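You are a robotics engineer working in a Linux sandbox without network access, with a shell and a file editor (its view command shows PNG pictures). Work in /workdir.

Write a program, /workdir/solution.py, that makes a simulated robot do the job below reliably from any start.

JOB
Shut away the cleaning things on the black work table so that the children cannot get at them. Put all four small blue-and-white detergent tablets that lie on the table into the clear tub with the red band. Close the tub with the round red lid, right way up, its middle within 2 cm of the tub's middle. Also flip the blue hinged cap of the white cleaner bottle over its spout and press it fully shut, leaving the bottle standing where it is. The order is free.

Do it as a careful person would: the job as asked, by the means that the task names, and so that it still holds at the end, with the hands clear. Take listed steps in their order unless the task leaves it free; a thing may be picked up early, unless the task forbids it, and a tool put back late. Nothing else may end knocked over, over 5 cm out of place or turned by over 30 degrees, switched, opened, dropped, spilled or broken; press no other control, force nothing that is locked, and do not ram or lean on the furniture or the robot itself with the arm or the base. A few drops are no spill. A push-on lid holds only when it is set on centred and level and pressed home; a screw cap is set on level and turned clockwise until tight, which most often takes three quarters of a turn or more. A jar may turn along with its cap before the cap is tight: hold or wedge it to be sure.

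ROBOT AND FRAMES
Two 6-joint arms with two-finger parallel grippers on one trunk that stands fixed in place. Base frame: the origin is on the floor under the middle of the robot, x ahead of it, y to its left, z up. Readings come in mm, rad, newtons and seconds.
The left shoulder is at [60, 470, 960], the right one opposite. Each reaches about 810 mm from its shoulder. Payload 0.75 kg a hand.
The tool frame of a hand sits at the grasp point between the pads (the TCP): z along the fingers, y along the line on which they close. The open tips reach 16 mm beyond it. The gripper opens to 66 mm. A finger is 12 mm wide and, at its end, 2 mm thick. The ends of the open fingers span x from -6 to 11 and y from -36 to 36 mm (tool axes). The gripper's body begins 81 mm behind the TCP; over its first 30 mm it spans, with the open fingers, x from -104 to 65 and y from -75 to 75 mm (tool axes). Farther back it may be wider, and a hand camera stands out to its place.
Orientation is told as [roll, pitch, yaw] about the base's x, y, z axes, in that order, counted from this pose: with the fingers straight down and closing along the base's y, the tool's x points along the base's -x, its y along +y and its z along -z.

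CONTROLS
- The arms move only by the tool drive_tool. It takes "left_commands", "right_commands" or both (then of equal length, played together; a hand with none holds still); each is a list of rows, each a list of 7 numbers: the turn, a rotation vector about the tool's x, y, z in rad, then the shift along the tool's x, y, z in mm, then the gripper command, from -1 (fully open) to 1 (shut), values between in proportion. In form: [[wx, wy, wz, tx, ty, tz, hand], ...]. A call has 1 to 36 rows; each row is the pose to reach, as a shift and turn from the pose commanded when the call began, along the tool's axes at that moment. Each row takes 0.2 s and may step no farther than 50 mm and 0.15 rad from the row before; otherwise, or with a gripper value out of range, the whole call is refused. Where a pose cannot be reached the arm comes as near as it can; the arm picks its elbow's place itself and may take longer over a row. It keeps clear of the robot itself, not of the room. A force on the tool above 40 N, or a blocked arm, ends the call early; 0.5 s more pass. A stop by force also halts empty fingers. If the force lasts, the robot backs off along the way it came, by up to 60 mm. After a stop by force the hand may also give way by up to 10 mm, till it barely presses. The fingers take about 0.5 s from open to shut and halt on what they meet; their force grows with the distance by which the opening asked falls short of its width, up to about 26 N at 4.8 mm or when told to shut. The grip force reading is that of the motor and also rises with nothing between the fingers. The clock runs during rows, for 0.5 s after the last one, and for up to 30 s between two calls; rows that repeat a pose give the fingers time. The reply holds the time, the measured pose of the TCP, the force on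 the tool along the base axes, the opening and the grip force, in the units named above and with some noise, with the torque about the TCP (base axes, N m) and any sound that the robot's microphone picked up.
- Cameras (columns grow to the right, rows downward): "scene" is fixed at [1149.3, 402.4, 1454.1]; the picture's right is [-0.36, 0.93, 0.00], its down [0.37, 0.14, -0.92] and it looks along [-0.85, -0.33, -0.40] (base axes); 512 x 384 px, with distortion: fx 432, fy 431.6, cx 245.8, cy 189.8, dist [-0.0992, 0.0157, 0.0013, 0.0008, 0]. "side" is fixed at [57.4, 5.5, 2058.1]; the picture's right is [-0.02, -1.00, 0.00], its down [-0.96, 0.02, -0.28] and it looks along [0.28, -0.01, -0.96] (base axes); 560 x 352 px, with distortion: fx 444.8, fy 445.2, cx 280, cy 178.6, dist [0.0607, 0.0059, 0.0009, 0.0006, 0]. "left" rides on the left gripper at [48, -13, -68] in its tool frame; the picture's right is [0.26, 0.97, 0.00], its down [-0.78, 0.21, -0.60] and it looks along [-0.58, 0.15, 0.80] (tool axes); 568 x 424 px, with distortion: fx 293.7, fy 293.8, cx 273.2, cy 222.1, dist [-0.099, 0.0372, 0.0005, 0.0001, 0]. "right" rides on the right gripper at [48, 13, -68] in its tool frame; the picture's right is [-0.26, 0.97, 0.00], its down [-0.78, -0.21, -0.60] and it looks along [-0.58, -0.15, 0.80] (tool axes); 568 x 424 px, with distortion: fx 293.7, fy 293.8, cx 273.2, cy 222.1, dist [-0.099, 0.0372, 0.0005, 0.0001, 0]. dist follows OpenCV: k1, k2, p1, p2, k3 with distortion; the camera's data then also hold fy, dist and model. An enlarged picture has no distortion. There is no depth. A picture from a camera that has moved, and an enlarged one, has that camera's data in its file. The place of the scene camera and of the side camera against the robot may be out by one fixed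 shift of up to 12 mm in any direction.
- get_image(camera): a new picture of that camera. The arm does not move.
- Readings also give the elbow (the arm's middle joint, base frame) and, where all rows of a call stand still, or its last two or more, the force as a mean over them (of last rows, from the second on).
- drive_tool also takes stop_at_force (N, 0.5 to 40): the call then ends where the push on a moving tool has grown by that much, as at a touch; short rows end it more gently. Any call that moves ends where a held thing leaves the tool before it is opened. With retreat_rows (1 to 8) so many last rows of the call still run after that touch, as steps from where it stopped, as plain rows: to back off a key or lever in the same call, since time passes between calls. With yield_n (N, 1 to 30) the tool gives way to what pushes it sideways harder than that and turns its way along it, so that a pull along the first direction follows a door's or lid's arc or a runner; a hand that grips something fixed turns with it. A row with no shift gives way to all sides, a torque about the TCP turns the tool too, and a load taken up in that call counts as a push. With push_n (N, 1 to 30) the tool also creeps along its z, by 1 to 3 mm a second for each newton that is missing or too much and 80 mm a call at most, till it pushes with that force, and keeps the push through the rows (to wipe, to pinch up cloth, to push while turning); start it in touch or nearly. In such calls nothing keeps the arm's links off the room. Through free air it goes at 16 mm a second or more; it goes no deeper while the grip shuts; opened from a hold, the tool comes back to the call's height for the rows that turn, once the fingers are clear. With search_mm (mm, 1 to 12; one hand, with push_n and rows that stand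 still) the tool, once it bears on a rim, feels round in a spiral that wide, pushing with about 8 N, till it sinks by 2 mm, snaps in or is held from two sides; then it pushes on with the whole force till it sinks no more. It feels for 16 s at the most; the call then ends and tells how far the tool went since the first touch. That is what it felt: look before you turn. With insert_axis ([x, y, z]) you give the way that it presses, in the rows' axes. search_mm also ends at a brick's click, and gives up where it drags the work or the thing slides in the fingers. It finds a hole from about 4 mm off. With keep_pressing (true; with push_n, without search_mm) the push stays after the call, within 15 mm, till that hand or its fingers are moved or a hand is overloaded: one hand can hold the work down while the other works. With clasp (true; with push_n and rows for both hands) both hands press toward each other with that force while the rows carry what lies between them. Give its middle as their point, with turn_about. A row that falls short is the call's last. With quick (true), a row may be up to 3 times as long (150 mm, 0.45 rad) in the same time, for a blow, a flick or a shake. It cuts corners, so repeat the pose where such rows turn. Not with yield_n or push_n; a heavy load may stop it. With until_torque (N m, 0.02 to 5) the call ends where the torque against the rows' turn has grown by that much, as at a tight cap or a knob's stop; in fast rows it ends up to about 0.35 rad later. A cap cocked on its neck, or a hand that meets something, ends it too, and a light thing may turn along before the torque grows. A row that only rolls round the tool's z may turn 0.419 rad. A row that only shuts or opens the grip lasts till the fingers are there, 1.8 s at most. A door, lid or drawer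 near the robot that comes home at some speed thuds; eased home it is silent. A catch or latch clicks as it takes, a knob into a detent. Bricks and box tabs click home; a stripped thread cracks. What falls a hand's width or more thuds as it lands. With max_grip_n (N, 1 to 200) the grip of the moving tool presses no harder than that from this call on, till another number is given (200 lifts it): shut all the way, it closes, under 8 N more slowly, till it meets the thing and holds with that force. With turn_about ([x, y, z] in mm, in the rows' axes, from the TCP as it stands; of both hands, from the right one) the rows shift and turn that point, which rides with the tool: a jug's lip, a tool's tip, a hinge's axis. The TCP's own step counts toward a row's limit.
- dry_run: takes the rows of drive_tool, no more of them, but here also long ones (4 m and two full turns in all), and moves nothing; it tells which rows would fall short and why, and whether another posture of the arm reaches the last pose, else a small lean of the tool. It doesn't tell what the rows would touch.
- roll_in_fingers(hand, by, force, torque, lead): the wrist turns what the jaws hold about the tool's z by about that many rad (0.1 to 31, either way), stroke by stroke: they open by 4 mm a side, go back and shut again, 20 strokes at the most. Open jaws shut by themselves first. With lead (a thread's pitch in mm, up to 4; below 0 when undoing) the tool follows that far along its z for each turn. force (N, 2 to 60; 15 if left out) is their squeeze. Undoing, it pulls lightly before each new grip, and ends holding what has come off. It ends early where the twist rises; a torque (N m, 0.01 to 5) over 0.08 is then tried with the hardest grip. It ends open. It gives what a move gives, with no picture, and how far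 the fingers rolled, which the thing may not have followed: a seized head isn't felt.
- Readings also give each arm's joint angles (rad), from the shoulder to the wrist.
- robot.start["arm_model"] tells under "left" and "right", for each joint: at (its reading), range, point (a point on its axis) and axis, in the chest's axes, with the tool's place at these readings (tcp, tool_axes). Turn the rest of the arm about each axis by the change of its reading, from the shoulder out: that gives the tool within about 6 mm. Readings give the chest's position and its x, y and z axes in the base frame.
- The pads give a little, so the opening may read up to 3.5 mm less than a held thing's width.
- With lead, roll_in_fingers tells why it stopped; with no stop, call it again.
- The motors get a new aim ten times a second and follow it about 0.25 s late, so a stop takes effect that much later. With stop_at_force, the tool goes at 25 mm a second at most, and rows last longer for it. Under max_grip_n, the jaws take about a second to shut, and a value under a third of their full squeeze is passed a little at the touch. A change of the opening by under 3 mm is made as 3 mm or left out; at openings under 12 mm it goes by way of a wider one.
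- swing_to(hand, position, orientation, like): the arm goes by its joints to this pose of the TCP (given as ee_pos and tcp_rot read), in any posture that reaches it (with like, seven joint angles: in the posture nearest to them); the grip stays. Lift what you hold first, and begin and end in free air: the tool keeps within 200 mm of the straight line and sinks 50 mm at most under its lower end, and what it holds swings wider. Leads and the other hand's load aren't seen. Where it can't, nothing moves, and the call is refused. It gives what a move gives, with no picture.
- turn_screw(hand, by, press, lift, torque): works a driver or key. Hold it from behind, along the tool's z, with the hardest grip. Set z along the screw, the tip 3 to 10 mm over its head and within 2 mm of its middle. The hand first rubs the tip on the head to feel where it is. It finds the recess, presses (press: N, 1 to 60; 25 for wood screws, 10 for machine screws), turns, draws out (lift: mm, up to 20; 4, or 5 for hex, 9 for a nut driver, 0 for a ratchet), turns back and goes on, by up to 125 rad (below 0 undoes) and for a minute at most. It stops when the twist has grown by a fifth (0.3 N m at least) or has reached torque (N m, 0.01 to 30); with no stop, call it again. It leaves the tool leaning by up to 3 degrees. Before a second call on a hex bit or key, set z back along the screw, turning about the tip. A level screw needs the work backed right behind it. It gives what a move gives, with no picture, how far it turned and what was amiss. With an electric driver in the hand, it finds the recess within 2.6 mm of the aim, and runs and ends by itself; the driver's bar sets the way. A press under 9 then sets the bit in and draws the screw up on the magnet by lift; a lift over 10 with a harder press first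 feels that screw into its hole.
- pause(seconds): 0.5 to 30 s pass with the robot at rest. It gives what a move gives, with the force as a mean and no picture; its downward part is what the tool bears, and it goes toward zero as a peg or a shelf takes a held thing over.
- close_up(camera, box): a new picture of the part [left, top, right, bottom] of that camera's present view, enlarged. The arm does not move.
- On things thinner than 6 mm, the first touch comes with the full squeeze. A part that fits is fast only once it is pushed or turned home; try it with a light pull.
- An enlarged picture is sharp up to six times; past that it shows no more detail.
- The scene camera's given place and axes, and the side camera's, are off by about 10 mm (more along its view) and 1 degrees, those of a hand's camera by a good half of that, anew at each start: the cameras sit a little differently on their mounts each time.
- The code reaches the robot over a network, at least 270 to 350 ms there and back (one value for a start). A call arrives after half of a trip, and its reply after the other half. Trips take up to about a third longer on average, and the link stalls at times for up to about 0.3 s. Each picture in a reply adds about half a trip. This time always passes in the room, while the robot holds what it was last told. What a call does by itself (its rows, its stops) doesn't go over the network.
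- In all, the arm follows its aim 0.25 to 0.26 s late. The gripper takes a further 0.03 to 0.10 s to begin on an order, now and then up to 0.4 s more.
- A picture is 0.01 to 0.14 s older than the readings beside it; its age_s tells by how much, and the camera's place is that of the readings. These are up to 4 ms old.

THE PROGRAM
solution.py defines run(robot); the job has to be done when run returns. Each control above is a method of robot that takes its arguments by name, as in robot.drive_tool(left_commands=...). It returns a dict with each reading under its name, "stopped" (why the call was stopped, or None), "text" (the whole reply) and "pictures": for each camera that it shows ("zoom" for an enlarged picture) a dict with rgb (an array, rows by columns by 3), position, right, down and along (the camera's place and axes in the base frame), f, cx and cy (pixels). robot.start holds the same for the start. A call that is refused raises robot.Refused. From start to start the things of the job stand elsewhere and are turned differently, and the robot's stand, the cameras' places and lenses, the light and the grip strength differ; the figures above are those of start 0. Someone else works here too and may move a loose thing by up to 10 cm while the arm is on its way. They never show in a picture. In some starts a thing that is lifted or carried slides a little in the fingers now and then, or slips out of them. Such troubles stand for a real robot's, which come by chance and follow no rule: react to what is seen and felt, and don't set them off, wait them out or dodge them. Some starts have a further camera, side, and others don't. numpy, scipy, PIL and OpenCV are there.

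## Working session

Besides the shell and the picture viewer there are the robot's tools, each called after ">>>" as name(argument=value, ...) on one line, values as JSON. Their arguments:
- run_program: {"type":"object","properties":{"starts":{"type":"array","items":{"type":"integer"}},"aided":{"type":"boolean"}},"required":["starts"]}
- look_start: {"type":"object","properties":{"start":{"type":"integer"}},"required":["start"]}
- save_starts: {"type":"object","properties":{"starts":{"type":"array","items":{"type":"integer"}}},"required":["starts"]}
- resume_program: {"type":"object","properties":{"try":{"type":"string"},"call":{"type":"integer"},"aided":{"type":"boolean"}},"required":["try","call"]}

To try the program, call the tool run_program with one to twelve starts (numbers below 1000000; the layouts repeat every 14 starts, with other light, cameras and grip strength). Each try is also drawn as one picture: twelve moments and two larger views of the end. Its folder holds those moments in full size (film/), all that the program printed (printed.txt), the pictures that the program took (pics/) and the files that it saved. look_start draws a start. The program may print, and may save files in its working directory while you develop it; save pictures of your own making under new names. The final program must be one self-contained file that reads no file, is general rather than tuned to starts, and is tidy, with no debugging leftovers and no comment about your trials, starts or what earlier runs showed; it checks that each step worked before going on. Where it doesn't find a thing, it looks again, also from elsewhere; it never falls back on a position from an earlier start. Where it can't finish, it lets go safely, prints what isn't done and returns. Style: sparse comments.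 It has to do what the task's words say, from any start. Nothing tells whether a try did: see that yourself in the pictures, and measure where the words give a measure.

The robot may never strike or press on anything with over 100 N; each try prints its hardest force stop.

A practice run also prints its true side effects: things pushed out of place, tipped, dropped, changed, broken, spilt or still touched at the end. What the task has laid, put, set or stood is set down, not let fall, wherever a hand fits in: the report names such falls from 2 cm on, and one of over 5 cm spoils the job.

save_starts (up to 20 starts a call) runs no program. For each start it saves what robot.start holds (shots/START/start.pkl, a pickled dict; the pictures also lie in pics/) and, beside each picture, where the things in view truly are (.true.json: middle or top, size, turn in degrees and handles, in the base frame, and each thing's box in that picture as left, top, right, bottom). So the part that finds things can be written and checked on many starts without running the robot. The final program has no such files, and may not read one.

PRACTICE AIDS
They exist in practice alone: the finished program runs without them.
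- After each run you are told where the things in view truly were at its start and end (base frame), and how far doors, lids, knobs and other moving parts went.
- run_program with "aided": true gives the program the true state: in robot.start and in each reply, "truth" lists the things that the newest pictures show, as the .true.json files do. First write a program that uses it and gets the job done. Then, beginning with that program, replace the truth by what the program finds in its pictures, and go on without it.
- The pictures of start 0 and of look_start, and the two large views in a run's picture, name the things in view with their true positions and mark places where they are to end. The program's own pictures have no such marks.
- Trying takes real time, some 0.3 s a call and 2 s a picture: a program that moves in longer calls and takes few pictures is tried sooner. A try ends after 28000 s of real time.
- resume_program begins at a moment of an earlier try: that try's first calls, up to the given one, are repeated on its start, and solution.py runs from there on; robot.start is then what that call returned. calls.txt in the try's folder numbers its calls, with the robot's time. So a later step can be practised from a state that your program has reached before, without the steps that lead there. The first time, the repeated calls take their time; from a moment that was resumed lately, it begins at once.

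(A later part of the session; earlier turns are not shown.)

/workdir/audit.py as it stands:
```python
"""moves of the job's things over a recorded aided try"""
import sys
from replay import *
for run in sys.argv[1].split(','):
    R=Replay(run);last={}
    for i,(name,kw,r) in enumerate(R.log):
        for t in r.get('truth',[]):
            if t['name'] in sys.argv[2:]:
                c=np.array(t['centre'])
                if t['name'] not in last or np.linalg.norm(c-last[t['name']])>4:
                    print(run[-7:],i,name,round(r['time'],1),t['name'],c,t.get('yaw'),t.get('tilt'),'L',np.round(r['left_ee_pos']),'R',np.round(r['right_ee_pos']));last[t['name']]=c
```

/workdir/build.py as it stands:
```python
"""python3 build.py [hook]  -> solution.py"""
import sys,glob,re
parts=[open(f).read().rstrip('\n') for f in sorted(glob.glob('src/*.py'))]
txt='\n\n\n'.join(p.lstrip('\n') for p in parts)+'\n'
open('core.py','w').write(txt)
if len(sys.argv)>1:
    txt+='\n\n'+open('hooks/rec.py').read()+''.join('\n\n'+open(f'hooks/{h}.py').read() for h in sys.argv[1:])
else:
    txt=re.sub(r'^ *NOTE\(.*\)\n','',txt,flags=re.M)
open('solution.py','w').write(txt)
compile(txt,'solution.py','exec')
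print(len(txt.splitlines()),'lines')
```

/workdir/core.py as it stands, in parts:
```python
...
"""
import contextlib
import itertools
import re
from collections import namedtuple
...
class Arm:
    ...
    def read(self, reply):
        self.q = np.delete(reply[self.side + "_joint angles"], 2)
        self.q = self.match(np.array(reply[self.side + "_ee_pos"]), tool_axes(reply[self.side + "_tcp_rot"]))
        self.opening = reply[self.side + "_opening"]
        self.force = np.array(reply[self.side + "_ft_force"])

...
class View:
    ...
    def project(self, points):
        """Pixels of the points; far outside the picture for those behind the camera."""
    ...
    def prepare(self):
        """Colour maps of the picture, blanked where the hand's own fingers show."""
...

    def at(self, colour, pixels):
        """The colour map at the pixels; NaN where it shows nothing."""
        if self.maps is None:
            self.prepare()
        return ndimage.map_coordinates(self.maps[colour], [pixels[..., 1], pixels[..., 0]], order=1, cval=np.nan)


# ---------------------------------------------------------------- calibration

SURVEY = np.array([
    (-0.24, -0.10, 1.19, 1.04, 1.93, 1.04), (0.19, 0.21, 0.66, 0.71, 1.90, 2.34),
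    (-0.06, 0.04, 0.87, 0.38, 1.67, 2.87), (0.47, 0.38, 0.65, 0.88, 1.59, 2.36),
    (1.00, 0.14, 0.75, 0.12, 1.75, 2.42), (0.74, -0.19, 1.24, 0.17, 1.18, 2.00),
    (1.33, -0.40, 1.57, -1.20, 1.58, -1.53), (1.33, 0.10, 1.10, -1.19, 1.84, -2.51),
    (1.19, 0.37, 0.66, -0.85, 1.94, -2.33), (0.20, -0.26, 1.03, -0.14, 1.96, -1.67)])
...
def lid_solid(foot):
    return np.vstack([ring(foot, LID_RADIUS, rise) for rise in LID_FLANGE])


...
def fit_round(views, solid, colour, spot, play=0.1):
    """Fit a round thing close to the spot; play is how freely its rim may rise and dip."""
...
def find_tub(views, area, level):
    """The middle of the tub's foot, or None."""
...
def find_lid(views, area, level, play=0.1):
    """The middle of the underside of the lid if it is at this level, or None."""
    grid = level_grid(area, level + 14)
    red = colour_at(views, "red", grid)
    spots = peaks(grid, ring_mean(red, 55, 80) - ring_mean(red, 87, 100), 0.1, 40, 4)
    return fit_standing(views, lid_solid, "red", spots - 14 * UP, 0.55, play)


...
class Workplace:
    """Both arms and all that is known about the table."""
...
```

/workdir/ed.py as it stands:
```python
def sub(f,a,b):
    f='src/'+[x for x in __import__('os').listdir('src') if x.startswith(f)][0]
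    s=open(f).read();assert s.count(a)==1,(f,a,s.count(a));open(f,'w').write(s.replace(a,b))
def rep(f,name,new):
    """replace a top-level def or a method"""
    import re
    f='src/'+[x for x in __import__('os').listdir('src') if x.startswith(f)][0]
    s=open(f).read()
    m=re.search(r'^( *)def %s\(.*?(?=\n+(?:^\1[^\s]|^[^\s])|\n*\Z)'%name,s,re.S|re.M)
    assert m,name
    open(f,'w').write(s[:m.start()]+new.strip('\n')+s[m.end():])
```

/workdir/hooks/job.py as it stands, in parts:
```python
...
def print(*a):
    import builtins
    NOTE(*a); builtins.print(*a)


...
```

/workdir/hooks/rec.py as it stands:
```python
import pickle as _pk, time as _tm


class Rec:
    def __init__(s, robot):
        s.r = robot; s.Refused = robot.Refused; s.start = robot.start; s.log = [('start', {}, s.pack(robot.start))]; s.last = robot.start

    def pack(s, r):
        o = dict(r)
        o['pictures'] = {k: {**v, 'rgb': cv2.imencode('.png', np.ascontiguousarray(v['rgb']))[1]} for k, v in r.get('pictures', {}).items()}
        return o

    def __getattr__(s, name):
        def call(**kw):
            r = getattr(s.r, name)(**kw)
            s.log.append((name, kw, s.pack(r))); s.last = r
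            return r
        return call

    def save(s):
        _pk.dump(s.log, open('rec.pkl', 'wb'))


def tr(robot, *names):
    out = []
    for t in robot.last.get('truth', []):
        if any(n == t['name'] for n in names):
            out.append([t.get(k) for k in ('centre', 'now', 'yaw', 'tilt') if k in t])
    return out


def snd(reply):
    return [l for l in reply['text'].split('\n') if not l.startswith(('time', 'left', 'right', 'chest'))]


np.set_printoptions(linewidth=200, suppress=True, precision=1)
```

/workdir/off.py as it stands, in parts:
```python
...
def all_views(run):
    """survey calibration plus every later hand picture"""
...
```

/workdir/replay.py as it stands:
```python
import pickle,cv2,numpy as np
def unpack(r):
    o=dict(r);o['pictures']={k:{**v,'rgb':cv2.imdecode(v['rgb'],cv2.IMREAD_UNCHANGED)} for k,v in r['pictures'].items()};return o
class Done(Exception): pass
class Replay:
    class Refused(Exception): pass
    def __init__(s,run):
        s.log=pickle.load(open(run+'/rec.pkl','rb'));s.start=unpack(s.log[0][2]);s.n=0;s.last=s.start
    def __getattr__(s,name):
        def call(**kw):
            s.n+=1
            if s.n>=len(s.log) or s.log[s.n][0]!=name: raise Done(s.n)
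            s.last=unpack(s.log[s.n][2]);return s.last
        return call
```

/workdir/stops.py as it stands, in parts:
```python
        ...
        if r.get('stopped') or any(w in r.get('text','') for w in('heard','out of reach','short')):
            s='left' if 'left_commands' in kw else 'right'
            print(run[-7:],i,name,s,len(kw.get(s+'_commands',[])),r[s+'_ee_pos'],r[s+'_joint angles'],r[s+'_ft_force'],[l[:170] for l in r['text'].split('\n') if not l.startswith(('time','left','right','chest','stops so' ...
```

```bash
cd /workdir; python3 audit.py runs/027_start42 'red tub lid' | cut -c1-150; python3 - <<'EOF'
from replay import *
R=Replay('runs/027_start42')
for i,(n,kw,r) in enumerate(R.log):
    if r.get('stopped') or 'thud' in r.get('text',''): print(i,n,len(kw.get('left_commands',[])),r['stopped'],'|',r['text'][:400].replace('\n',' / '),r['left_opening'])
EOF
for k in 47 49; do echo "== $k"; grep -vE 'press|ready' runs/027_start$k/notes.txt | cut -c1-120 | tail -32; python3 audit.py runs/027_start$k 'detergent tub' 'red tub lid'| cut -c1-150; done
```

```text
start42 0 start 0.0 red tub lid [407. 359. 937.] 120.0 0 L [ 301.  471. 1158.] R [ 301. -470. 1158.]
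start42 215 drive_tool 512.8 red tub lid [315. 302. 937.] 120.0 0 L [ 388.  348. 1022.] R [ 298. -473. 1159.]
start42 227 drive_tool 543.0 red tub lid [351. 269. 938.] 155.0 0 L [ 259.  270. 1051.] R [ 298. -473. 1159.]
start42 280 drive_tool 661.6 red tub lid [314. 282. 937.] 157.0 0 L [ 393.  251. 1019.] R [ 303. -473. 1162.]
start42 293 drive_tool 690.8 red tub lid [ 343.  283. 1044.] 157.0 5 L [ 257.  251. 1057.] R [ 302. -473. 1163.]
start42 294 drive_tool 694.4 red tub lid [ 411.  141. 1055.] 157.0 5 L [ 323.  109. 1068.] R [ 302. -473. 1163.]
start42 295 drive_tool 696.0 red tub lid [ 425.  108. 1058.] 157.0 5 L [ 337.   76. 1071.] R [ 302. -473. 1163.]
start42 303 drive_tool 721.5 red tub lid [ 346.  280. 1046.] 157.0 6 L [ 260.  248. 1060.] R [ 299. -473. 1158.]
start42 304 drive_tool 727.6 red tub lid [316. 283. 940.] 157.0 2 L [228. 250. 946.] R [ 298. -473. 1158.]
start42 364 drive_tool 862.8 red tub lid [ 347.  283. 1044.] 157.0 5 L [ 261.  250. 1057.] R [ 300. -471. 1161.]
start42 365 drive_tool 866.3 red tub lid [ 410.  143. 1057.] 157.0 5 L [ 322.  110. 1071.] R [ 300. -471. 1161.]
start42 366 drive_tool 867.7 red tub lid [ 424.  110. 1058.] 157.0 5 L [ 336.   77. 1071.] R [ 300. -471. 1161.]
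start42 374 drive_tool 896.1 red tub lid [ 518.   70. 1042.] 158.0 6 L [ 430.   36. 1057.] R [ 302. -469. 1160.]
start42 375 drive_tool 897.4 red tub lid [ 517.   72. 1032.] 157.0 6 L [ 429.   38. 1046.] R [ 301. -469. 1160.]
start42 376 drive_tool 899.1 red tub lid [ 518.   71. 1015.] 157.0 5 L [ 430.   38. 1028.] R [ 301. -469. 1160.]
227 drive_tool 26 stopped in row 25 (left hand): the held thing left the tool; the commanded pose is now the measured one | time: 543.0 / left_ee_pos: [259.2, 269.7, 1051.4] / left_tcp_rot: [1.513, 0.024, -1.346] / left_ft_force: [0.1, -0.2, -0.2] / left_ft_torque: [0.01, -0.12, -0.06] / left_opening: 0.0 / left_finger_force: 25.0 / left_joint angles: [1.552, -0.12, 0.0, 2.429, -1.388, 1.684, 0.73] / left_elbow: [59.9, 447.0, 1265.0] / right_ee_pos: [297.7, -472.9, 1158.9] / right_tcp_rot: [0.011, -0.011, -0.009] / right_ft_force: [0.5, 1.0 0.0
== 47
 220 INJECT drop lid [ 360.8   69.3 1067.3]
 221 Setback: the lid slipped out.
 269 check lid [ 0.8  0.4 -0.8] 0.92 0.63
 272 check lid [0. 0. 0.] 0.0 0.17
 275    again red [-0.6 -3.8  0. ] 0.96
 278 check lid [-0.2 -0.3 -0.7] 1.0 0.43
 281 check lid [0. 0. 0.] 0.0 0.12
 284    again red [-1.6  0.3  0. ] 1.0
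 285 Setback: the left arm has no free way.
 333 check lid [ 0.3 -0.3 -0.1] 0.95 0.65
 336 check lid [ 0.4 -0.5 -0. ] 1.0 0.55
 339    again red [-2.3 -0.   0. ] 1.0
 341 check lid [ 0.3 -0.5 -0.3] 0.92 0.63
 344 check lid [ 0.5 -0.2  0. ] 1.0 0.55
 347    again red [-2.2 -0.1  0. ] 0.98
 349 check lid [ 0.4 -0.2 -0.6] 0.95 0.65
 352 check lid [ 0.4 -0.2 -0.1] 1.0 0.55
 355    again red [-2.1 -0.1  0. ] 0.98
 357 check lid [ 0.1 -0.4 -0.4] 0.92 0.63
 360 check lid [ 0.7 -0.   0.2] 1.0 0.55
 363    again red [-1.3  0.8  0. ] 0.98
 364 Setback: the left arm has no free way.
 412 check lid [ 0.   0.9 -0.4] 0.86 0.62
 415 check lid [-0.2  0.2  0.3] 0.68 0.57
 418    again red [ 0.5 -4.7  0. ] 0.98
 423 check lid [-16.    5.9  -0.9] 0.86 0.7
 434    again red [-0.2  0.1  0. ] 0.71
 436    again white [-2.2 -0.5  0. ] 0.9
 447    again white [2.  0.3 0. ] 0.43
 451    again red [ 2.4 -3.   0. ] 0.82
 451 closed [ 0.5 -3.4 75. ]
 452 Done.
start47 0 start 0.0 detergent tub [502.  65. 966.] -178.0 0 L [ 300.  470. 1158.] R [ 301. -470. 1158.]
start47 0 start 0.0 red tub lid [330. 259. 937.] -179.0 0 L [ 300.  470. 1158.] R [ 301. -470. 1158.]
start47 143 drive_tool 345.2 red tub lid [312. 202. 937.] -179.0 0 L [420. 222. 993.] R [ 296. -470. 1161.]
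start47 144 drive_tool 347.1 red tub lid [304. 176. 937.] -179.0 0 L [422. 222. 953.] R [ 296. -470. 1161.]
start47 197 drive_tool 463.0 red tub lid [264. 219. 937.] -180.0 0 L [ 328.  157. 1021.] R [ 301. -471. 1159.]
start47 208 drive_tool 492.2 red tub lid [ 293.  219. 1047.] 180.0 4 L [ 213.  199. 1057.] R [ 300. -471. 1160.]
start47 209 drive_tool 495.3 red tub lid [ 381.  127. 1057.] -180.0 4 L [ 300.  107. 1066.] R [ 300. -471. 1160.]
start47 210 drive_tool 496.8 red tub lid [ 405.  101. 1059.] -180.0 4 L [ 324.   81. 1068.] R [ 300. -471. 1160.]
start47 218 drive_tool 522.1 red tub lid [ 421.   90. 1057.] -180.0 5 L [ 341.   70. 1067.] R [ 300. -469. 1160.]
start47 219 drive_tool 523.9 red tub lid [ 428.   87. 1023.] 179.0 15 L [ 348.   69. 1068.] R [ 300. -469. 1160.]
start47 220 drive_tool 527.0 red tub lid [354. 117. 937.] 176.0 0 L [ 348.   68. 1069.] R [ 300. -469. 1160.]
start47 272 drive_tool 642.8 red tub lid [353. 154. 937.] 177.0 0 L [ 354.   75. 1021.] R [ 300. -470. 1160.]
start47 281 drive_tool 666.6 red tub lid [259. 123. 937.] 178.0 0 L [ 341.  154. 1014.] R [ 300. -470. 1160.]
start47 415 drive_tool 943.9 red tub lid [262. 283. 937.] 179.0 0 L [ 262.  202. 1022.] R [ 300. -470. 1159.]
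start47 426 drive_tool 971.4 red tub lid [ 292.  282. 1046.] 178.0 4 L [ 210.  263. 1057.] R [ 299. -470. 1159.]
start47 427 drive_tool 975.4 red tub lid [ 386.  128. 1058.] 179.0 4 L [ 305.  110. 1067.] R [ 299. -470. 1159.]
start47 428 drive_tool 976.8 red tub lid [ 406.   98. 1059.] 179.0 4 L [ 324.   80. 1068.] R [ 299. -470. 1159.]
start47 436 drive_tool 1005.4 red tub lid [ 499.   62. 1046.] 179.0 6 L [ 419.   44. 1056.] R [ 297. -470. 1157.]
start47 437 drive_tool 1006.7 red tub lid [ 500.   62. 1036.] 179.0 5 L [ 419.   44. 1046.] R [ 297. -470. 1157.]
start47 438 drive_tool 1008.4 red tub lid [ 501.   62. 1017.] 179.0 5 L [ 420.   45. 1026.] R [ 296. -470. 1157.]
start47 439 drive_tool 1010.0 red tub lid [ 500.   62. 1012.] 179.0 3 L [ 420.   44. 1023.] R [ 296. -470. 1157.]
== 49
 185 picked left [402.1  48.9 932.8] 20 22.3
 187    again white [-0.8 -0.8  0. ] 1.0
 192    again white [-0.2  0.4  0. ] 0.97
 192 packed 4 [31.3 13.4 24.1] [31.3 13.4 20. ] 0
 200 picked left [453.6 -65.3 932.8] 46 34.1
 203    again white [-0.1  0.1  0. ] 0.81
 208    again white [ 0.6 -0.1  0. ] 0.78
 208 packed 7 [-11.7 -23.9  29.6] [-11.7 -23.9  20. ] 0
 211 check lid [-0.7 -0.2 -0.5] 1.0 0.67
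 214 check lid [-0.9 -0.5  0.8] 1.0 0.6
 217    again red [2.  2.9 0. ] 0.98
 222 check lid [-24.5  -1.9   0.5] 0.75 0.67
 232    again red [1.2 0.9 0. ] 0.87
 234    again white [-3.  -0.8  0. ] 0.99
 236 INJECT drop lid [ 418.3  160.3 1071.6]
 237 Setback: the lid slipped out.
 283    again white [40.7 -8.4  0. ] 0.36
 287    again white None 0.25
 287 Setback: the tub is not where it was.
 332    again white [41.  -8.5  0. ] 0.42
 336    again white None 0.25
 336 Setback: the tub is not where it was.
 381    again white [41.1 -8.6  0. ] 0.36
 385    again white None 0.25
 385 Setback: the tub is not where it was.
 430    again white [40.8 -7.7  0. ] 0.4
 434    again white None 0.25
 434 Setback: the tub is not where it was.
 479    again white [40.9 -8.5  0. ] 0.37
 483    again white None 0.25
 483 Setback: the tub is not where it was.
 484 Not done: the tub is not closed.
start49 0 start 0.0 detergent tub [524. 172. 966.] 23.0 0 L [ 301.  470. 1158.] R [ 301. -471. 1158.]
start49 0 start 0.0 red tub lid [386. 420. 937.] 131.0 0 L [ 301.  470. 1158.] R [ 301. -471. 1158.]
start49 214 drive_tool 514.8 red tub lid [314. 333. 937.] 131.0 0 L [ 368.  398. 1021.] R [ 297. -470. 1161.]
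start49 225 drive_tool 544.6 red tub lid [ 343.  331. 1046.] 130.0 5 L [ 266.  326. 1053.] R [ 297. -470. 1161.]
start49 226 drive_tool 547.5 red tub lid [ 409.  236. 1055.] 131.0 5 L [ 333.  230. 1061.] R [ 297. -470. 1161.]
start49 227 drive_tool 549.0 red tub lid [ 429.  205. 1058.] 131.0 5 L [ 354.  199. 1063.] R [ 297. -470. 1161.]
start49 234 drive_tool 569.0 red tub lid [ 477.  185. 1058.] 131.0 5 L [ 402.  179. 1063.] R [ 300. -468. 1160.]
start49 235 drive_tool 570.9 red tub lid [ 482.  183. 1022.] 131.0 15 L [ 408.  176. 1063.] R [ 300. -469. 1160.]
start49 236 drive_tool 574.0 red tub lid [ 484.  181. 1013.] 132.0 0 L [ 409.  176. 1063.] R [ 299. -469. 1161.]
```

```bash
cd /workdir; cat > t2.py <<'EOF'
from ed import *
sub('a_','import contextlib\n','import contextlib\nimport copy\n')
sub('b_','import','import') if False else None
import glob
f=[x for x in glob.glob('src/*.py') if 'def at(self, colour' in open(x).read()][0][4:6]
sub(f,'''    def at(self, colour, pixels):
        """The colour map at the pixels; NaN where it shows nothing."""
        if self.maps is None:
            self.prepare()
        return ndimage.map_coordinates(self.maps[colour], [pixels[..., 1], pixels[..., 0]], order=1, cval=np.nan)
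''','''    def at(self, colour, pixels):
        """The colour map at the pixels; NaN where it shows nothing."""
        if self.maps is None:
            self.prepare()
        return ndimage.map_coordinates(self.maps[colour], [pixels[..., 1], pixels[..., 0]], order=1, cval=np.nan)

    def without(self, solid):
        """The same view, blanked where the convex solid shows."""
        view = copy.copy(self)
        view.prepare()
        for image in view.maps.values():
            cv2.fillConvexPoly(image, cv2.convexHull(np.int32(self.project(solid))), np.nan)
        return view
''')
EOF
python3 t2.py; python3 build.py; cat > t.py <<'EOF'
from off import *
import glob
core.NOTE=lambda *a:None
for run in sorted(glob.glob('runs/023*'))[:8]+['runs/026_start47','runs/026_start49','runs/027_start49']:
    arms,views,z,pts,truth=all_views(run)
    notes=open(run+'/notes.txt').read().splitlines()
    lid0=find_lid(views[:20],Workplace.AREA,z);t0=Replay(run).start['truth']
    tub0=find_tub(views[:20],Workplace.AREA,z);sh=tub0-next(t['centre'] for t in t0 if t['name']=='detergent tub')+[0,0,37.5]
    ns=[int(l.split()[0]) for l in notes if 'again white' in l]
    cl=[int(l.split()[0]) for l in notes if 'closed' in l or 'tub is not where' in l][0]
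    n=max(k for k in ns if k<=cl);vs=[v for v in views if v.n<n][-2:]
    R=Replay(run);tr={t['name']:np.array(t['centre']) for l in R.log[:n] for t in l[2].get('truth',[])}
    tub=tr['detergent tub']+sh-[0,0,37.5];lid=tr['red tub lid']+sh-[0,0,9]
    out=[]
    for name,vv in(('plain',vs),('mask',[v.without(lid_solid(lid)) for v in vs])):
        p,s,seen=fit_round(vv,tub_solid,'white',tub+[4,-4,0]);out.append('%s %s %.2f %.2f'%(name,p-tub,s,seen))
    print(run[5:],(lid-tub)[:2],*out,flush=True)
EOF
python3 t.py | grep -v 'cal time'
```

```text
1705 linesTraceback (most recent call last):
  File "/workdir/t.py", line 15, in <module>
    for name,vv in(('plain',vs),('mask',[v.without(lid_solid(lid)) for v in vs])):
                                         ~~~~~~~~~^^^^^^^^^^^^^^^^
  File "/workdir/core.py", line 383, in without
    cv2.fillConvexPoly(image, cv2.convexHull(np.int32(self.project(solid))), np.nan)
    ~~~~~~~~~~~~~~~~~~^^^^^^^^^^^^^^^^^^^^^^^^^^^^^^^^^^^^^^^^^^^^^^^^^^^^^^^^^^^^^^
cv2.error: OpenCV(4.12.0) :-1: error: (-5:Bad argument) in function 'fillConvexPoly'
> Overload resolution failed:
>  - Layout of the output array img is incompatible with cv::Mat
>  - Expected Ptr<cv::UMat> for argument 'img'
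```

```bash
cd /workdir; wc -l src/*.py; cat src/a_core.py
```

```text
  313 src/a_core.py
  209 src/b_calib.py
  303 src/c_find.py
  296 src/d_plan.py
  138 src/e_cap.py
  192 src/f_tablets.py
  226 src/g_lid.py
   26 src/h_job.py
 1703 total
"""Put the detergent tablets into the tub, lid the tub and snap the cleaner's cap shut.

Lengths are in mm and angles in rad, in the base frame. The arms first calibrate
themselves from their hand cameras; all later steps are planned on what those see.
"""
import contextlib
import copy
import itertools
import re
from collections import namedtuple

import cv2
import numpy as np
from scipy import linalg, ndimage, optimize, sparse
from scipy.sparse import csgraph
from scipy.spatial import ConvexHull
from scipy.spatial.transform import Rotation

DEG = np.pi / 180
UP = np.array([0.0, 0.0, 1.0])

UPPER_ARM, FOREARM, HAND = np.array([59.55, 0.0, 300.0]), 300.0, 199.8
TIP = np.array([2.5, 0.0, 16.0])
FULL_OPEN = 66.0
# Corners of one finger in tool axes, with y counted from its pad.
FINGER = np.array([(x, y, z) for z, xs, ys in ((16, (-4, 9), (0, 2)), (-35, (-22, 25), (4, 23)),
                                                (-58, (-27, 30), (6, 27))) for x in xs for y in ys], float)
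EMPTY = np.zeros((0, 3))
PARKED = np.array([0.0, -0.337, 1.583, 0.0, 1.901, 0.0])


# What a hand holds, and the ways down to where it lay and out from there.
Hold = namedtuple("Hold", "name jaws way_down way_out")


class Failure(Exception):
    """A step could not be done."""


# ---------------------------------------------------------------- geometry

def rot_y(a):
    c, s = np.cos(a), np.sin(a)
    return np.array([[c, 0, s], [0, 1, 0], [-s, 0, c]])


def rot_z(a):
    c, s = np.cos(a), np.sin(a)
    return np.array([[c, -s, 0], [s, c, 0], [0, 0, 1]])


def rot_exp(w):
    return Rotation.from_rotvec(w).as_matrix()


def rot_log(rot):
    return Rotation.from_matrix(rot).as_rotvec()


def heading(a):
    """Level unit vector(s) at the given azimuth."""
    return np.stack([np.cos(a), np.sin(a), np.zeros_like(a)], -1)


def azimuth(v):
    return np.arctan2(v[1], v[0])


def flat_dist(a, b):
    return np.hypot(a[..., 0] - b[..., 0], a[..., 1] - b[..., 1])


def hand_rot(az, tilt, roll):
    """Tool axes with the fingers raised by tilt from straight down toward az."""
    return rot_z(az) @ rot_y(np.pi - tilt) @ rot_z(roll)


def tool_axes(angles):
    return Rotation.from_euler("xyz", angles).as_matrix() * [-1, 1, -1]


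def sum_by(index, values, count):
    total = np.zeros((count, *values.shape[1:]))
    np.add.at(total, index, values)
    return total


def camera_axes(picture):
    u, _, vt = np.linalg.svd(np.column_stack([picture[k] for k in ("right", "down", "along")]))
    return u @ vt


# ---------------------------------------------------------------- arms

class Arm:
    """One arm. Joint vectors are as the motors read them; poses are the true ones."""

    # joint offsets (6), base shift (3), base tilt (3), camera shift (3), camera turn (3)
    ERROR_SIZE = np.repeat([1.0 * DEG, 3 * DEG, 2.0, 0.4 * DEG, 6.0, 0.5 * DEG], 3)

    def __init__(self, robot, side):
        self.robot, self.side = robot, side
        start = robot.start
        model = start["arm_model"][side]
        self.sign = np.sign(model["axis"][0][2])
        self.shoulder = np.add(start["chest position"], model["point"][1])
        self.limits = np.delete(model["range"], 2, axis=0).T
        self.set_errors(np.zeros(18))
        self.read(start)
        self.command, self.aim = self.q.copy(), self.q.copy()
        self.drift, self.lead = np.zeros(6), np.zeros(6)
        self.grip, self.held, self.load, self.other, self.clicks = FULL_OPEN, None, EMPTY, None, 0
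        tcp, axes = self.nominal(self.q)
        picture = start["pictures"][side]
        self.mount = axes.T @ (picture["position"] - tcp), axes.T @ camera_axes(picture)

    def set_errors(self, errors):
        self.errors = errors
        self.base_rot = rot_exp(errors[9:12])
        self.mount_rot = rot_exp(errors[15:18])

    def read(self, reply):
        self.q = np.delete(reply[self.side + "_joint angles"], 2)
        self.q = self.match(np.array(reply[self.side + "_ee_pos"]), tool_axes(reply[self.side + "_tcp_rot"]))
        self.opening = reply[self.side + "_opening"]
        self.force = np.array(reply[self.side + "_ft_force"])

    def chain(self, q):
        """Elbow, wrist and TCP from the shoulder, and the tool axes."""
        upper = rot_z(self.sign * q[0]) @ rot_y(q[1])
        fore = upper @ rot_y(q[2])
        axes = fore @ rot_z(self.sign * q[3]) @ rot_y(q[4]) @ rot_z(self.sign * q[5])
        elbow = upper @ UPPER_ARM
        wrist = elbow + FOREARM * fore[:, 2]
        return np.array([elbow, wrist, wrist + HAND * axes[:, 2]]), axes

    def nominal(self, q):
        points, axes = self.chain(q)
        return points[2] + self.shoulder, axes

    def match(self, tcp, axes):
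        """The joints close to the last reading that give this nominal pose."""
        def gap(q):
            at, frame = self.nominal(q)
            return np.r_[at - tcp, 300 * rot_log(frame @ axes.T)]

        q = self.q.copy()
        slope = np.array([gap(q + 1e-4 * unit) - gap(q) for unit in np.eye(6)]).T * 1e4
        for _ in range(3):
            q -= np.linalg.solve(slope.T @ slope + 100 * np.eye(6), slope.T @ gap(q))
        return q

    def skeleton(self, q):
        points, axes = self.chain(q + self.errors[:6])
        return points @ self.base_rot.T + self.shoulder + self.errors[6:9], self.base_rot @ axes

    def pose(self, q=None):
        points, axes = self.skeleton(self.q if q is None else q)
        return points[2], axes

    def tip(self, q=None):
        tcp, axes = self.pose(q)
        return tcp + axes @ TIP

    def camera(self, q):
        tcp, axes = self.pose(q)
        return tcp + axes @ (self.mount[0] + self.errors[12:15]), axes @ self.mount_rot @ self.mount[1]

    def invert(self, tcp, axes, bend, slack=0.0):
        """Joints for a pose given from the shoulder; bend is the sign of the wrist's pitch."""
        wrist = tcp - HAND * axes[:, 2]
        upper, reach = np.linalg.norm(UPPER_ARM), np.linalg.norm(wrist)
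        if not 100 < reach < upper + FOREARM - slack:
            return None
        waist = azimuth(wrist)
        lean = np.arccos(wrist[2] / reach) - np.arccos(
            (upper ** 2 + reach ** 2 - FOREARM ** 2) / (2 * upper * reach))
        fold = np.arccos((reach ** 2 - upper ** 2 - FOREARM ** 2) / (2 * upper * FOREARM))
        crook = np.arctan2(UPPER_ARM[0], UPPER_ARM[2])
        m = (rot_z(waist) @ rot_y(lean + fold)).T @ axes
        return np.array([self.sign * waist, lean - crook, fold + crook,
                         self.sign * np.arctan2(bend * m[1, 2], bend * m[0, 2]),
                         bend * np.arccos(np.clip(m[2, 2], -1, 1)),
                         self.sign * np.arctan2(bend * m[2, 1], -bend * m[2, 0])])

    def solve(self, tip, axes, bend=1, slack=1.0):
        """Joints that bring the point between the fingertips to tip, or None."""
        tcp = tip - axes @ TIP - self.shoulder - self.errors[6:9]
        q = self.invert(self.base_rot.T @ tcp, self.base_rot.T @ axes, bend, 8 * slack)
        if q is None:
            return None
        q -= self.errors[:6]
        margin = 0.08 * slack
        return q if np.all((q > self.limits[0] + margin) & (q < self.limits[1] - margin)) else None

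    def trace(self, start, poses, step=8.0, slack=0.6):
        """Joint targets from the joints start on straight lines through the poses, or None."""
        if start is None:
            return None
        path = [start]
        for tip, axes in poses:
            origin, frame = self.tip(path[-1]), self.pose(path[-1])[1]
            turn = rot_log(axes @ frame.T)
            count = int(max(np.linalg.norm(tip - origin), 120 * np.linalg.norm(turn)) / step) + 1
            for share in np.arange(1, count + 1) / count:
                q = self.solve(origin + share * (tip - origin), rot_exp(share * turn) @ frame, np.sign(start[4]), slack)
                if q is None or np.abs(q - path[-1]).max() > 0.05 + step / 40:
                    return None
                path.append(q)
        return path

    def between(self, a, b, step):
        """Joint vectors from a (left out) to b, close enough together to be rows."""
        poses = [self.nominal(a + (b - a) * t) for t in np.linspace(0, 1, 9)]
        pace = max(max(np.linalg.norm(v[0] - u[0]) / step, np.linalg.norm(rot_log(u[1].T @ v[1])) / 0.13)
                   for u, v in zip(poses, poses[1:]))
        count = max(1, int(np.ceil(8 * pace)))
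        return [a + (b - a) * k / count for k in range(1, count + 1)]

    def send(self, commands, rest=0, step=45.0, retries=3, **options):
        """Play joint commands as rows of drive_tool; returns whether all were run.

        The joints' friction alone can trip the force limit, so such a stop is followed by slow retries.
        """
        stops = [self.command, *np.clip(commands, self.limits[0] + 0.01, self.limits[1] - 0.01)]
        commands = [q for a, b in zip(stops, stops[1:]) for q in self.between(a, b, step)] + stops[-1:] * rest
        for first in range(0, len(commands), 36):
            origin, frame = self.nominal(self.command)
            rows = []
            for q in commands[first:first + 36]:
                tcp, axes = self.nominal(q)
                row = [*rot_log(frame.T @ axes), *frame.T @ (tcp - origin), 1 - 2 * self.grip / FULL_OPEN]
                rows.append([float(v) for v in row])
            reply = self.robot.drive_tool(**{self.side + "_commands": rows}, **options)
            stopped = reply["stopped"] or "out of reach" in reply["text"]
            self.clicks += "click" in reply["text"]
            readings = self.robot.pause(seconds=1.5) if stopped and self.held else reply
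            self.read(readings)
            self.other.read(readings)
            self.command = self.q.copy() if stopped else q
            for arm in (self, self.other):
                if arm.held and arm.opening < 6:
                    name, arm.held, arm.load, self.aim = arm.held.name, None, EMPTY, self.q.copy()
                    raise Failure("the %s slipped out" % name)
            if stopped:
                tripped = re.search(r"stopped in row (\d+).*force on the tool passed", reply["text"])
                if tripped and retries:
                    return self.send(commands[first + int(tripped[1]) - 1:], 0, 10.0, retries - 1, **options)
                self.aim, self.drift, self.lead = self.q.copy(), np.zeros(6), np.zeros(6)
                return False
        return True

    def softness(self, q):
        """How far friction lets each joint trail its motor, and how far it sags."""
        lever = np.linalg.norm([0, 0.6, 0.4] @ self.chain(q)[0][:, :2]) / 460
        return (np.array([0.1, max(lever, 0.5), 0.42, 0.14, 0.18, 0.15]) * DEG,
                np.array([0.15, lever, -0.1, -0.4, 0.2, 0.15]) * DEG + self.drift)

    def follow(self, path, free=True, **options):
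        """Run through joint targets, leading each motor by its play.

        A free move, which touches nothing, also corrects the estimate of the sag.
        """
        commands = []
        for before, q in zip([self.q if free else self.aim, *path], path):
            play, sag = self.softness(q)
            self.lead = np.clip(self.lead + 4 * (q - before), -play, play)
            commands.append(q - sag + self.lead)
        if not self.send(commands, **options):
            return False
        self.aim = path[-1]
        if free:
            error = self.q - self.aim
            self.lead = np.where(np.abs(self.lead) < play, np.clip(self.lead - error, -play, play), self.lead)
            self.drift = np.clip(self.drift + 0.5 * (self.q - self.command + self.lead - sag), -2 * DEG, 2 * DEG)
        return True

    def miss(self):
        return self.tip() - self.tip(self.aim)

    def settle(self, tolerance=2.0):
        for _ in range(5):
            if np.linalg.norm(self.miss()) < tolerance or not self.follow([self.aim]):
                break

    def glide(self, tip, axes=None, step=8.0, **options):
        """Move the fingertips along a straight line."""
        path = self.trace(self.aim, [(tip, self.pose(self.aim)[1] if axes is None else axes)], step, 0.2)
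        if path is None:
            raise Failure("the %s arm cannot reach that far" % self.side)
        return self.follow(path[1:], **options)

    def approach(self, path, last=3):
        """Run through a path that touches nothing, and end on its last target."""
        if not (self.follow(path[1:-last]) and self.follow(path[-last:])):
            raise Failure("the %s hand met something" % self.side)

    def back_out(self, path):
        """Retrace a path to its start from wherever the arm is on it."""
        nearest = np.abs(np.subtract(path, self.q)).max(1).argmin()
        return self.follow(path[nearest::-1], free=False)

    def set_grip(self, width, **options):
        if width != self.grip:
            self.grip = width
            self.send([self.command], rest=2, **options)

    def release(self, width):
        self.held, self.load = None, EMPTY
        self.set_grip(width)

    def look(self):
        return View(self, self.robot.get_image(camera=self.side)["pictures"][self.side])
```

```bash
cd /workdir; cat src/g_lid.py src/h_job.py; cat t.py
```

```text
# ---------------------------------------------------------------- the lid

LID_INSET, LID_BITE, LID_JAWS, LID_HOVER, LID_DROOP = 40.0, 11.0, 36.0, 40.0, 12.0


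def lid_grip(lid, az):
    """The fingertips' pose on the rim of a lid that lies at this place."""
    return lid + np.mean(LID_FLANGE) * UP - (LID_RADIUS - LID_BITE) * heading(az), hand_rot(az, 86 * DEG, np.pi / 2)


def is_clear(work, arm, path, obstacles, jaws, margin):
    return bool(path) and all(upright(arm, q) and work.gap(arm, q, obstacles, jaws) > margin for q in path[::-2])


def plan_pinch(work, arm, lid):
    """The joint path that brings the level jaws round the rim where it overhangs the table, or None."""
    obstacles = work.obstacles("lid")
    for turn in (15, 22, 8, 0, 30, -10):
        az = azimuth(work.inward) + turn * DEG
        bite, axes = lid_grip(lid, az)
        ready = bite - 35 * heading(az)
        path = arm.trace(arm.solve(ready + 110 * UP, axes), [(ready, axes), (bite, axes)], 6.0)
        if is_clear(work, arm, path, obstacles, LID_JAWS, 8):
            return path
    return None


def plan_push(work, lid, goal):
    """An arm and its joint path that slides the lid to the goal with the open fingertips, or None."""
    way, obstacles = (goal - lid) / np.linalg.norm(goal - lid), work.obstacles("lid", "table")
    start, end = lid - 102 * way + 8 * UP, goal - 82 * way + 8 * UP
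    stops = start, end, end - 10 * way, end - 10 * way + 70 * UP
    for arm, turn, tilt in itertools.product(work.arms, (np.pi, 0), (0, 10, 20, 30, -10, -20, -30)):
        axes = hand_rot(azimuth(-way), tilt * DEG, turn)
        path = arm.trace(arm.solve(start + 70 * UP, axes), [(stop, axes) for stop in stops])
        if is_clear(work, arm, path, obstacles, FULL_OPEN, 4):
            return arm, path
    return None


def lane_is_free(work, lid, goal):
    obstacles, lane = work.obstacles("lid", "table"), np.linspace(lid, goal, 8)[1:] + 5 * UP
    return clearance(obstacles, lane) >= min(LID_RADIUS + 5, clearance(obstacles, lane[:1]))


def edge_places(work, arm):
    """Places of the lid along the table's edge where the arm can grip it, the handiest first."""
    along, middle = np.cross(UP, work.inward), work.lid - (work.inset(work.lid) - LID_INSET) * work.inward
    places = [middle + shift * along for shift in range(-300, 301, 15)]
    places.sort(key=lambda place: flat_dist(place, middle) + 2 * abs(place[1] - arm.shoulder[1] + 180))
    return [place for place in places if plan_pinch(work, arm, place)]


def plan_slide(work, arm):
    """The next push toward the table's edge, by a detour if need be: its goal, arm and joint path."""
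    places = edge_places(work, arm)

    def to_edge(lid, slant):
        for goal in places:
            if flat_dist(goal, lid) < slant * abs(work.inset(lid) - LID_INSET) and lane_is_free(work, lid, goal):
                push = plan_push(work, lid, goal)
                if push:
                    return goal, *push
        return None

    plan = to_edge(work.lid, 1.65) or to_edge(work.lid, np.inf)
    if plan:
        return plan
    for length, az in itertools.product((40, 80, 130), range(0, 360, 30)):
        goal = work.lid + length * heading(az * DEG)
        if work.inset(goal) > LID_INSET and lane_is_free(work, work.lid, goal):
            push = plan_push(work, work.lid, goal)
            if push and to_edge(goal, 3):
                return goal, *push
    raise Failure("the lid cannot be slid to the table's edge")


def held_lid(arm, q):
    """The middle of the underside of the held lid."""
    tcp, axes = arm.pose(q)
    return tcp + axes @ arm.load.mean(0) - (np.mean(LID_FLANGE) + LID_DROOP) * UP


def plan_carry(work, arm):
    """Joint paths of the held lid: to a place beside the tub, and from there down onto it."""
    for az, side in itertools.product(range(15, -46, -10), (35, 70, 0)):
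        axes = lid_grip(work.tub, az * DEG)[1]
        over = (work.tub + (TUB_HEIGHT + LID_HOVER + LID_DROOP + np.mean(LID_FLANGE)) * UP
                - axes @ (arm.load.mean(0) - TIP))
        there = arm.trace(arm.aim, [(over - 100 * heading((az - side) * DEG), axes)], 12.0)
        onto = there and arm.trace(there[-1], [(over, axes), (over - (LID_HOVER + 3) * UP, axes)], 6.0)
        if (is_clear(work, arm, there, work.obstacles("lid"), LID_JAWS, 4)
                and is_clear(work, arm, onto, work.obstacles("lid", "tub", "table"), LID_JAWS, 4)):
            return there, onto
    raise Failure("the lid has no free way to the tub")


def check_lid(work, arm, tolerance):
    """Make sure that the lid has stayed, as far as the hand's camera shows it."""
    foot, support, seen = fit_round([arm.look()], lid_solid, "red", work.lid, 3 * (work.lid[2] > work.level + 1) + 0.1)
    NOTE("check lid", foot - work.lid, support, seen)
    if seen > 0.2 and (support < 0.3 or flat_dist(foot, work.lid) > tolerance):
        raise Failure("the lid is not where it was")


def push_lid(work, goal, arm, path):
    work.park(arm.other)
    arm.set_grip(FULL_OPEN)
    work.move(arm, path[0])
    check_lid(work, arm, 7)
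    try:
        arm.approach(path[:10], 5)
        check_lid(work, arm, 12)
        if not arm.follow(path[10:], free=False):
            raise Failure("the lid did not slide")
    except Failure:
        arm.back_out(path)
        raise
    work.lid = goal


def slide_lid(work, arm):
    """Slide the lid until it overhangs the table's edge."""
    goal, arm, path = plan_slide(work, arm)
    push_lid(work, goal, arm, path)
    measure_lid(work, arm, 0.1)


def lift_lid(work, arm):
    path = plan_pinch(work, arm, work.lid)
    work.park(arm.other)
    arm.set_grip(LID_JAWS)
    work.move(arm, path[0])
    try:
        arm.approach(path[:-5], 6)
        arm.settle()
        check_lid(work, arm, 30)
        arm.approach(path[-6:])
        arm.settle()
        arm.set_grip(0, max_grip_n=200)
        if not 8 < arm.opening < 18:
            arm.release(LID_JAWS)
            raise Failure("the fingers missed the lid")
    except Failure:
        arm.back_out(path)
        raise
    (tcp, axes), tip = arm.pose(arm.aim), arm.tip(arm.aim)
    lift = arm.trace(arm.aim, [(tip + rise * UP + shift * work.inward, axes)
                               for rise, shift in ((20, 0), (30, 30), (115, 30))], 6.0, 0.2) or path[-1:]
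    arm.held, arm.load, work.lid = Hold("lid", LID_JAWS, lift[::-1], path), (lid_solid(work.lid) - tcp) @ axes, None
    if not arm.follow(lift):
        raise Failure("the lid did not come up")


def measure_lid(work, arm, play):
    """Measure the lid's place again, from above."""
    views = work.look_at(arm, work.lid + 10 * UP, 260, [-UP] * (1 + (play > 1)), ignore=("lid", "tub"), size=80)
    work.lid = find_again(views, lid_solid, "red", work.lid, 0.45, play)
    if work.lid is None:
        raise Failure("the lid is not where it was")


def lay_lid(work, arm):
    """Carry the lid to the tub, see how it hangs in the fingers, and set it down."""
    arm.approach(plan_carry(work, arm)[0])
    work.lid = held_lid(arm, arm.q)
    measure_lid(work, arm.other, 4)
    arm.load = arm.load + (work.lid - held_lid(arm, arm.q)) @ arm.pose()[1]
    work.park(arm.other)
    for _ in range(3):
        before, foot = work.tub, find_again([arm.look()], tub_solid, "white", work.tub, 0.4)
        if foot is None:
            raise Failure("the tub is not where it was")
        work.shift_tub(foot)
        there, onto = plan_carry(work, arm)
        if flat_dist(foot, before) < 10:
            break
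        arm.approach(there)
    if not (arm.follow(there[1:] + onto[1:-6]) and arm.follow(onto[-6:-4]) and arm.follow(onto[-4:], free=False)):
        raise Failure("the lid did not come down on the tub")
    arm.release(LID_JAWS)
    work.lid = work.tub + TUB_HEIGHT * UP
    arm.glide(arm.tip(arm.aim) - 45 * arm.pose(arm.aim)[1][:, 2] * [1, 1, 0], step=6)
    arm.glide(arm.tip(arm.aim) + 60 * UP)


def lid_offset(work, arm):
    """Measure how far the lid on the tub is from its middle."""
    work.park(arm.other)
    directions = heading(azimuth(work.tub - arm.shoulder) + np.array([0.5, -0.5])) - 0.4 * UP
    views = work.look_at(arm, work.tub + 35 * UP, 230, directions, ignore=("lid", "tub"), size=70)
    foot = find_again(views, tub_solid, "white", work.tub, 0.25)
    if foot is None:
        raise Failure("the tub is not where it was")
    work.shift_tub(foot)
    measure_lid(work, arm, 4)
    NOTE("closed", work.lid - work.tub)
    return flat_dist(work.lid, work.tub)


def centre_lid(work):
    """Nudge the lid on the tub toward its middle."""
    offset = (work.tub - work.lid) * [1, 1, 0]
    for turn in np.array([0, 15, -15, 30, -30, 45, -45]) * DEG:
        goal = work.lid + np.cos(turn) * rot_z(turn) @ offset
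        push = plan_push(work, work.lid, goal)
        if push:
            return push_lid(work, goal, *push)
    raise Failure("the lid is not on the middle of the tub")


def close_tub(work):
    arm = work.left
    if work.tub is None or work.lid is None:
        raise Failure("the tub or its lid was not found")
    for _ in range(6):
        if work.lid[2] > work.level + 1:
            if lid_offset(work, arm) < 14:
                return
            centre_lid(work)
        elif work.inset(work.lid) < LID_INSET + 12 and plan_pinch(work, arm, work.lid):
            lift_lid(work, arm)
            lay_lid(work, arm)
        else:
            slide_lid(work, arm)
    raise Failure("the lid is not on the tub")
# ---------------------------------------------------------------- the job

STEPS = ((shut_cap, "the cleaner's cap is not shut"), (pack_tablets, "not all tablets are in the tub"),
         (close_tub, "the tub is not closed"))
TRIES = 6


def run(robot):
    work, fresh, undone = Workplace(robot), False, []
    troubles = Failure, robot.Refused, ValueError
    for step, complaint in STEPS:
        for _ in range(TRIES):
            try:
                if not fresh:
                    work.look_round()
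                fresh = True
                step(work)
                break
            except troubles as trouble:
                print("Setback: %s." % trouble)
                fresh = False
        else:
            undone.append(complaint)
    with contextlib.suppress(*troubles):
        work.rest()
    print("Not done: %s." % "; ".join(undone) if undone else "Done.")
from off import *
import glob
core.NOTE=lambda *a:None
for run in sorted(glob.glob('runs/023*'))[:8]+['runs/026_start47','runs/026_start49','runs/027_start49']:
    arms,views,z,pts,truth=all_views(run)
    notes=open(run+'/notes.txt').read().splitlines()
    lid0=find_lid(views[:20],Workplace.AREA,z);t0=Replay(run).start['truth']
    tub0=find_tub(views[:20],Workplace.AREA,z);sh=tub0-next(t['centre'] for t in t0 if t['name']=='detergent tub')+[0,0,37.5]
    ns=[int(l.split()[0]) for l in notes if 'again white' in l]
    cl=[int(l.split()[0]) for l in notes if 'closed' in l or 'tub is not where' in l][0]
    n=max(k for k in ns if k<=cl);vs=[v for v in views if v.n<n][-2:]
    R=Replay(run);tr={t['name']:np.array(t['centre']) for l in R.log[:n] for t in l[2].get('truth',[])}
    tub=tr['detergent tub']+sh-[0,0,37.5];lid=tr['red tub lid']+sh-[0,0,9]
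    out=[]
    for name,vv in(('plain',vs),('mask',[v.without(lid_solid(lid)) for v in vs])):
        p,s,seen=fit_round(vv,tub_solid,'white',tub+[4,-4,0]);out.append('%s %s %.2f %.2f'%(name,p-tub,s,seen))
    print(run[5:],(lid-tub)[:2],*out,flush=True)
```

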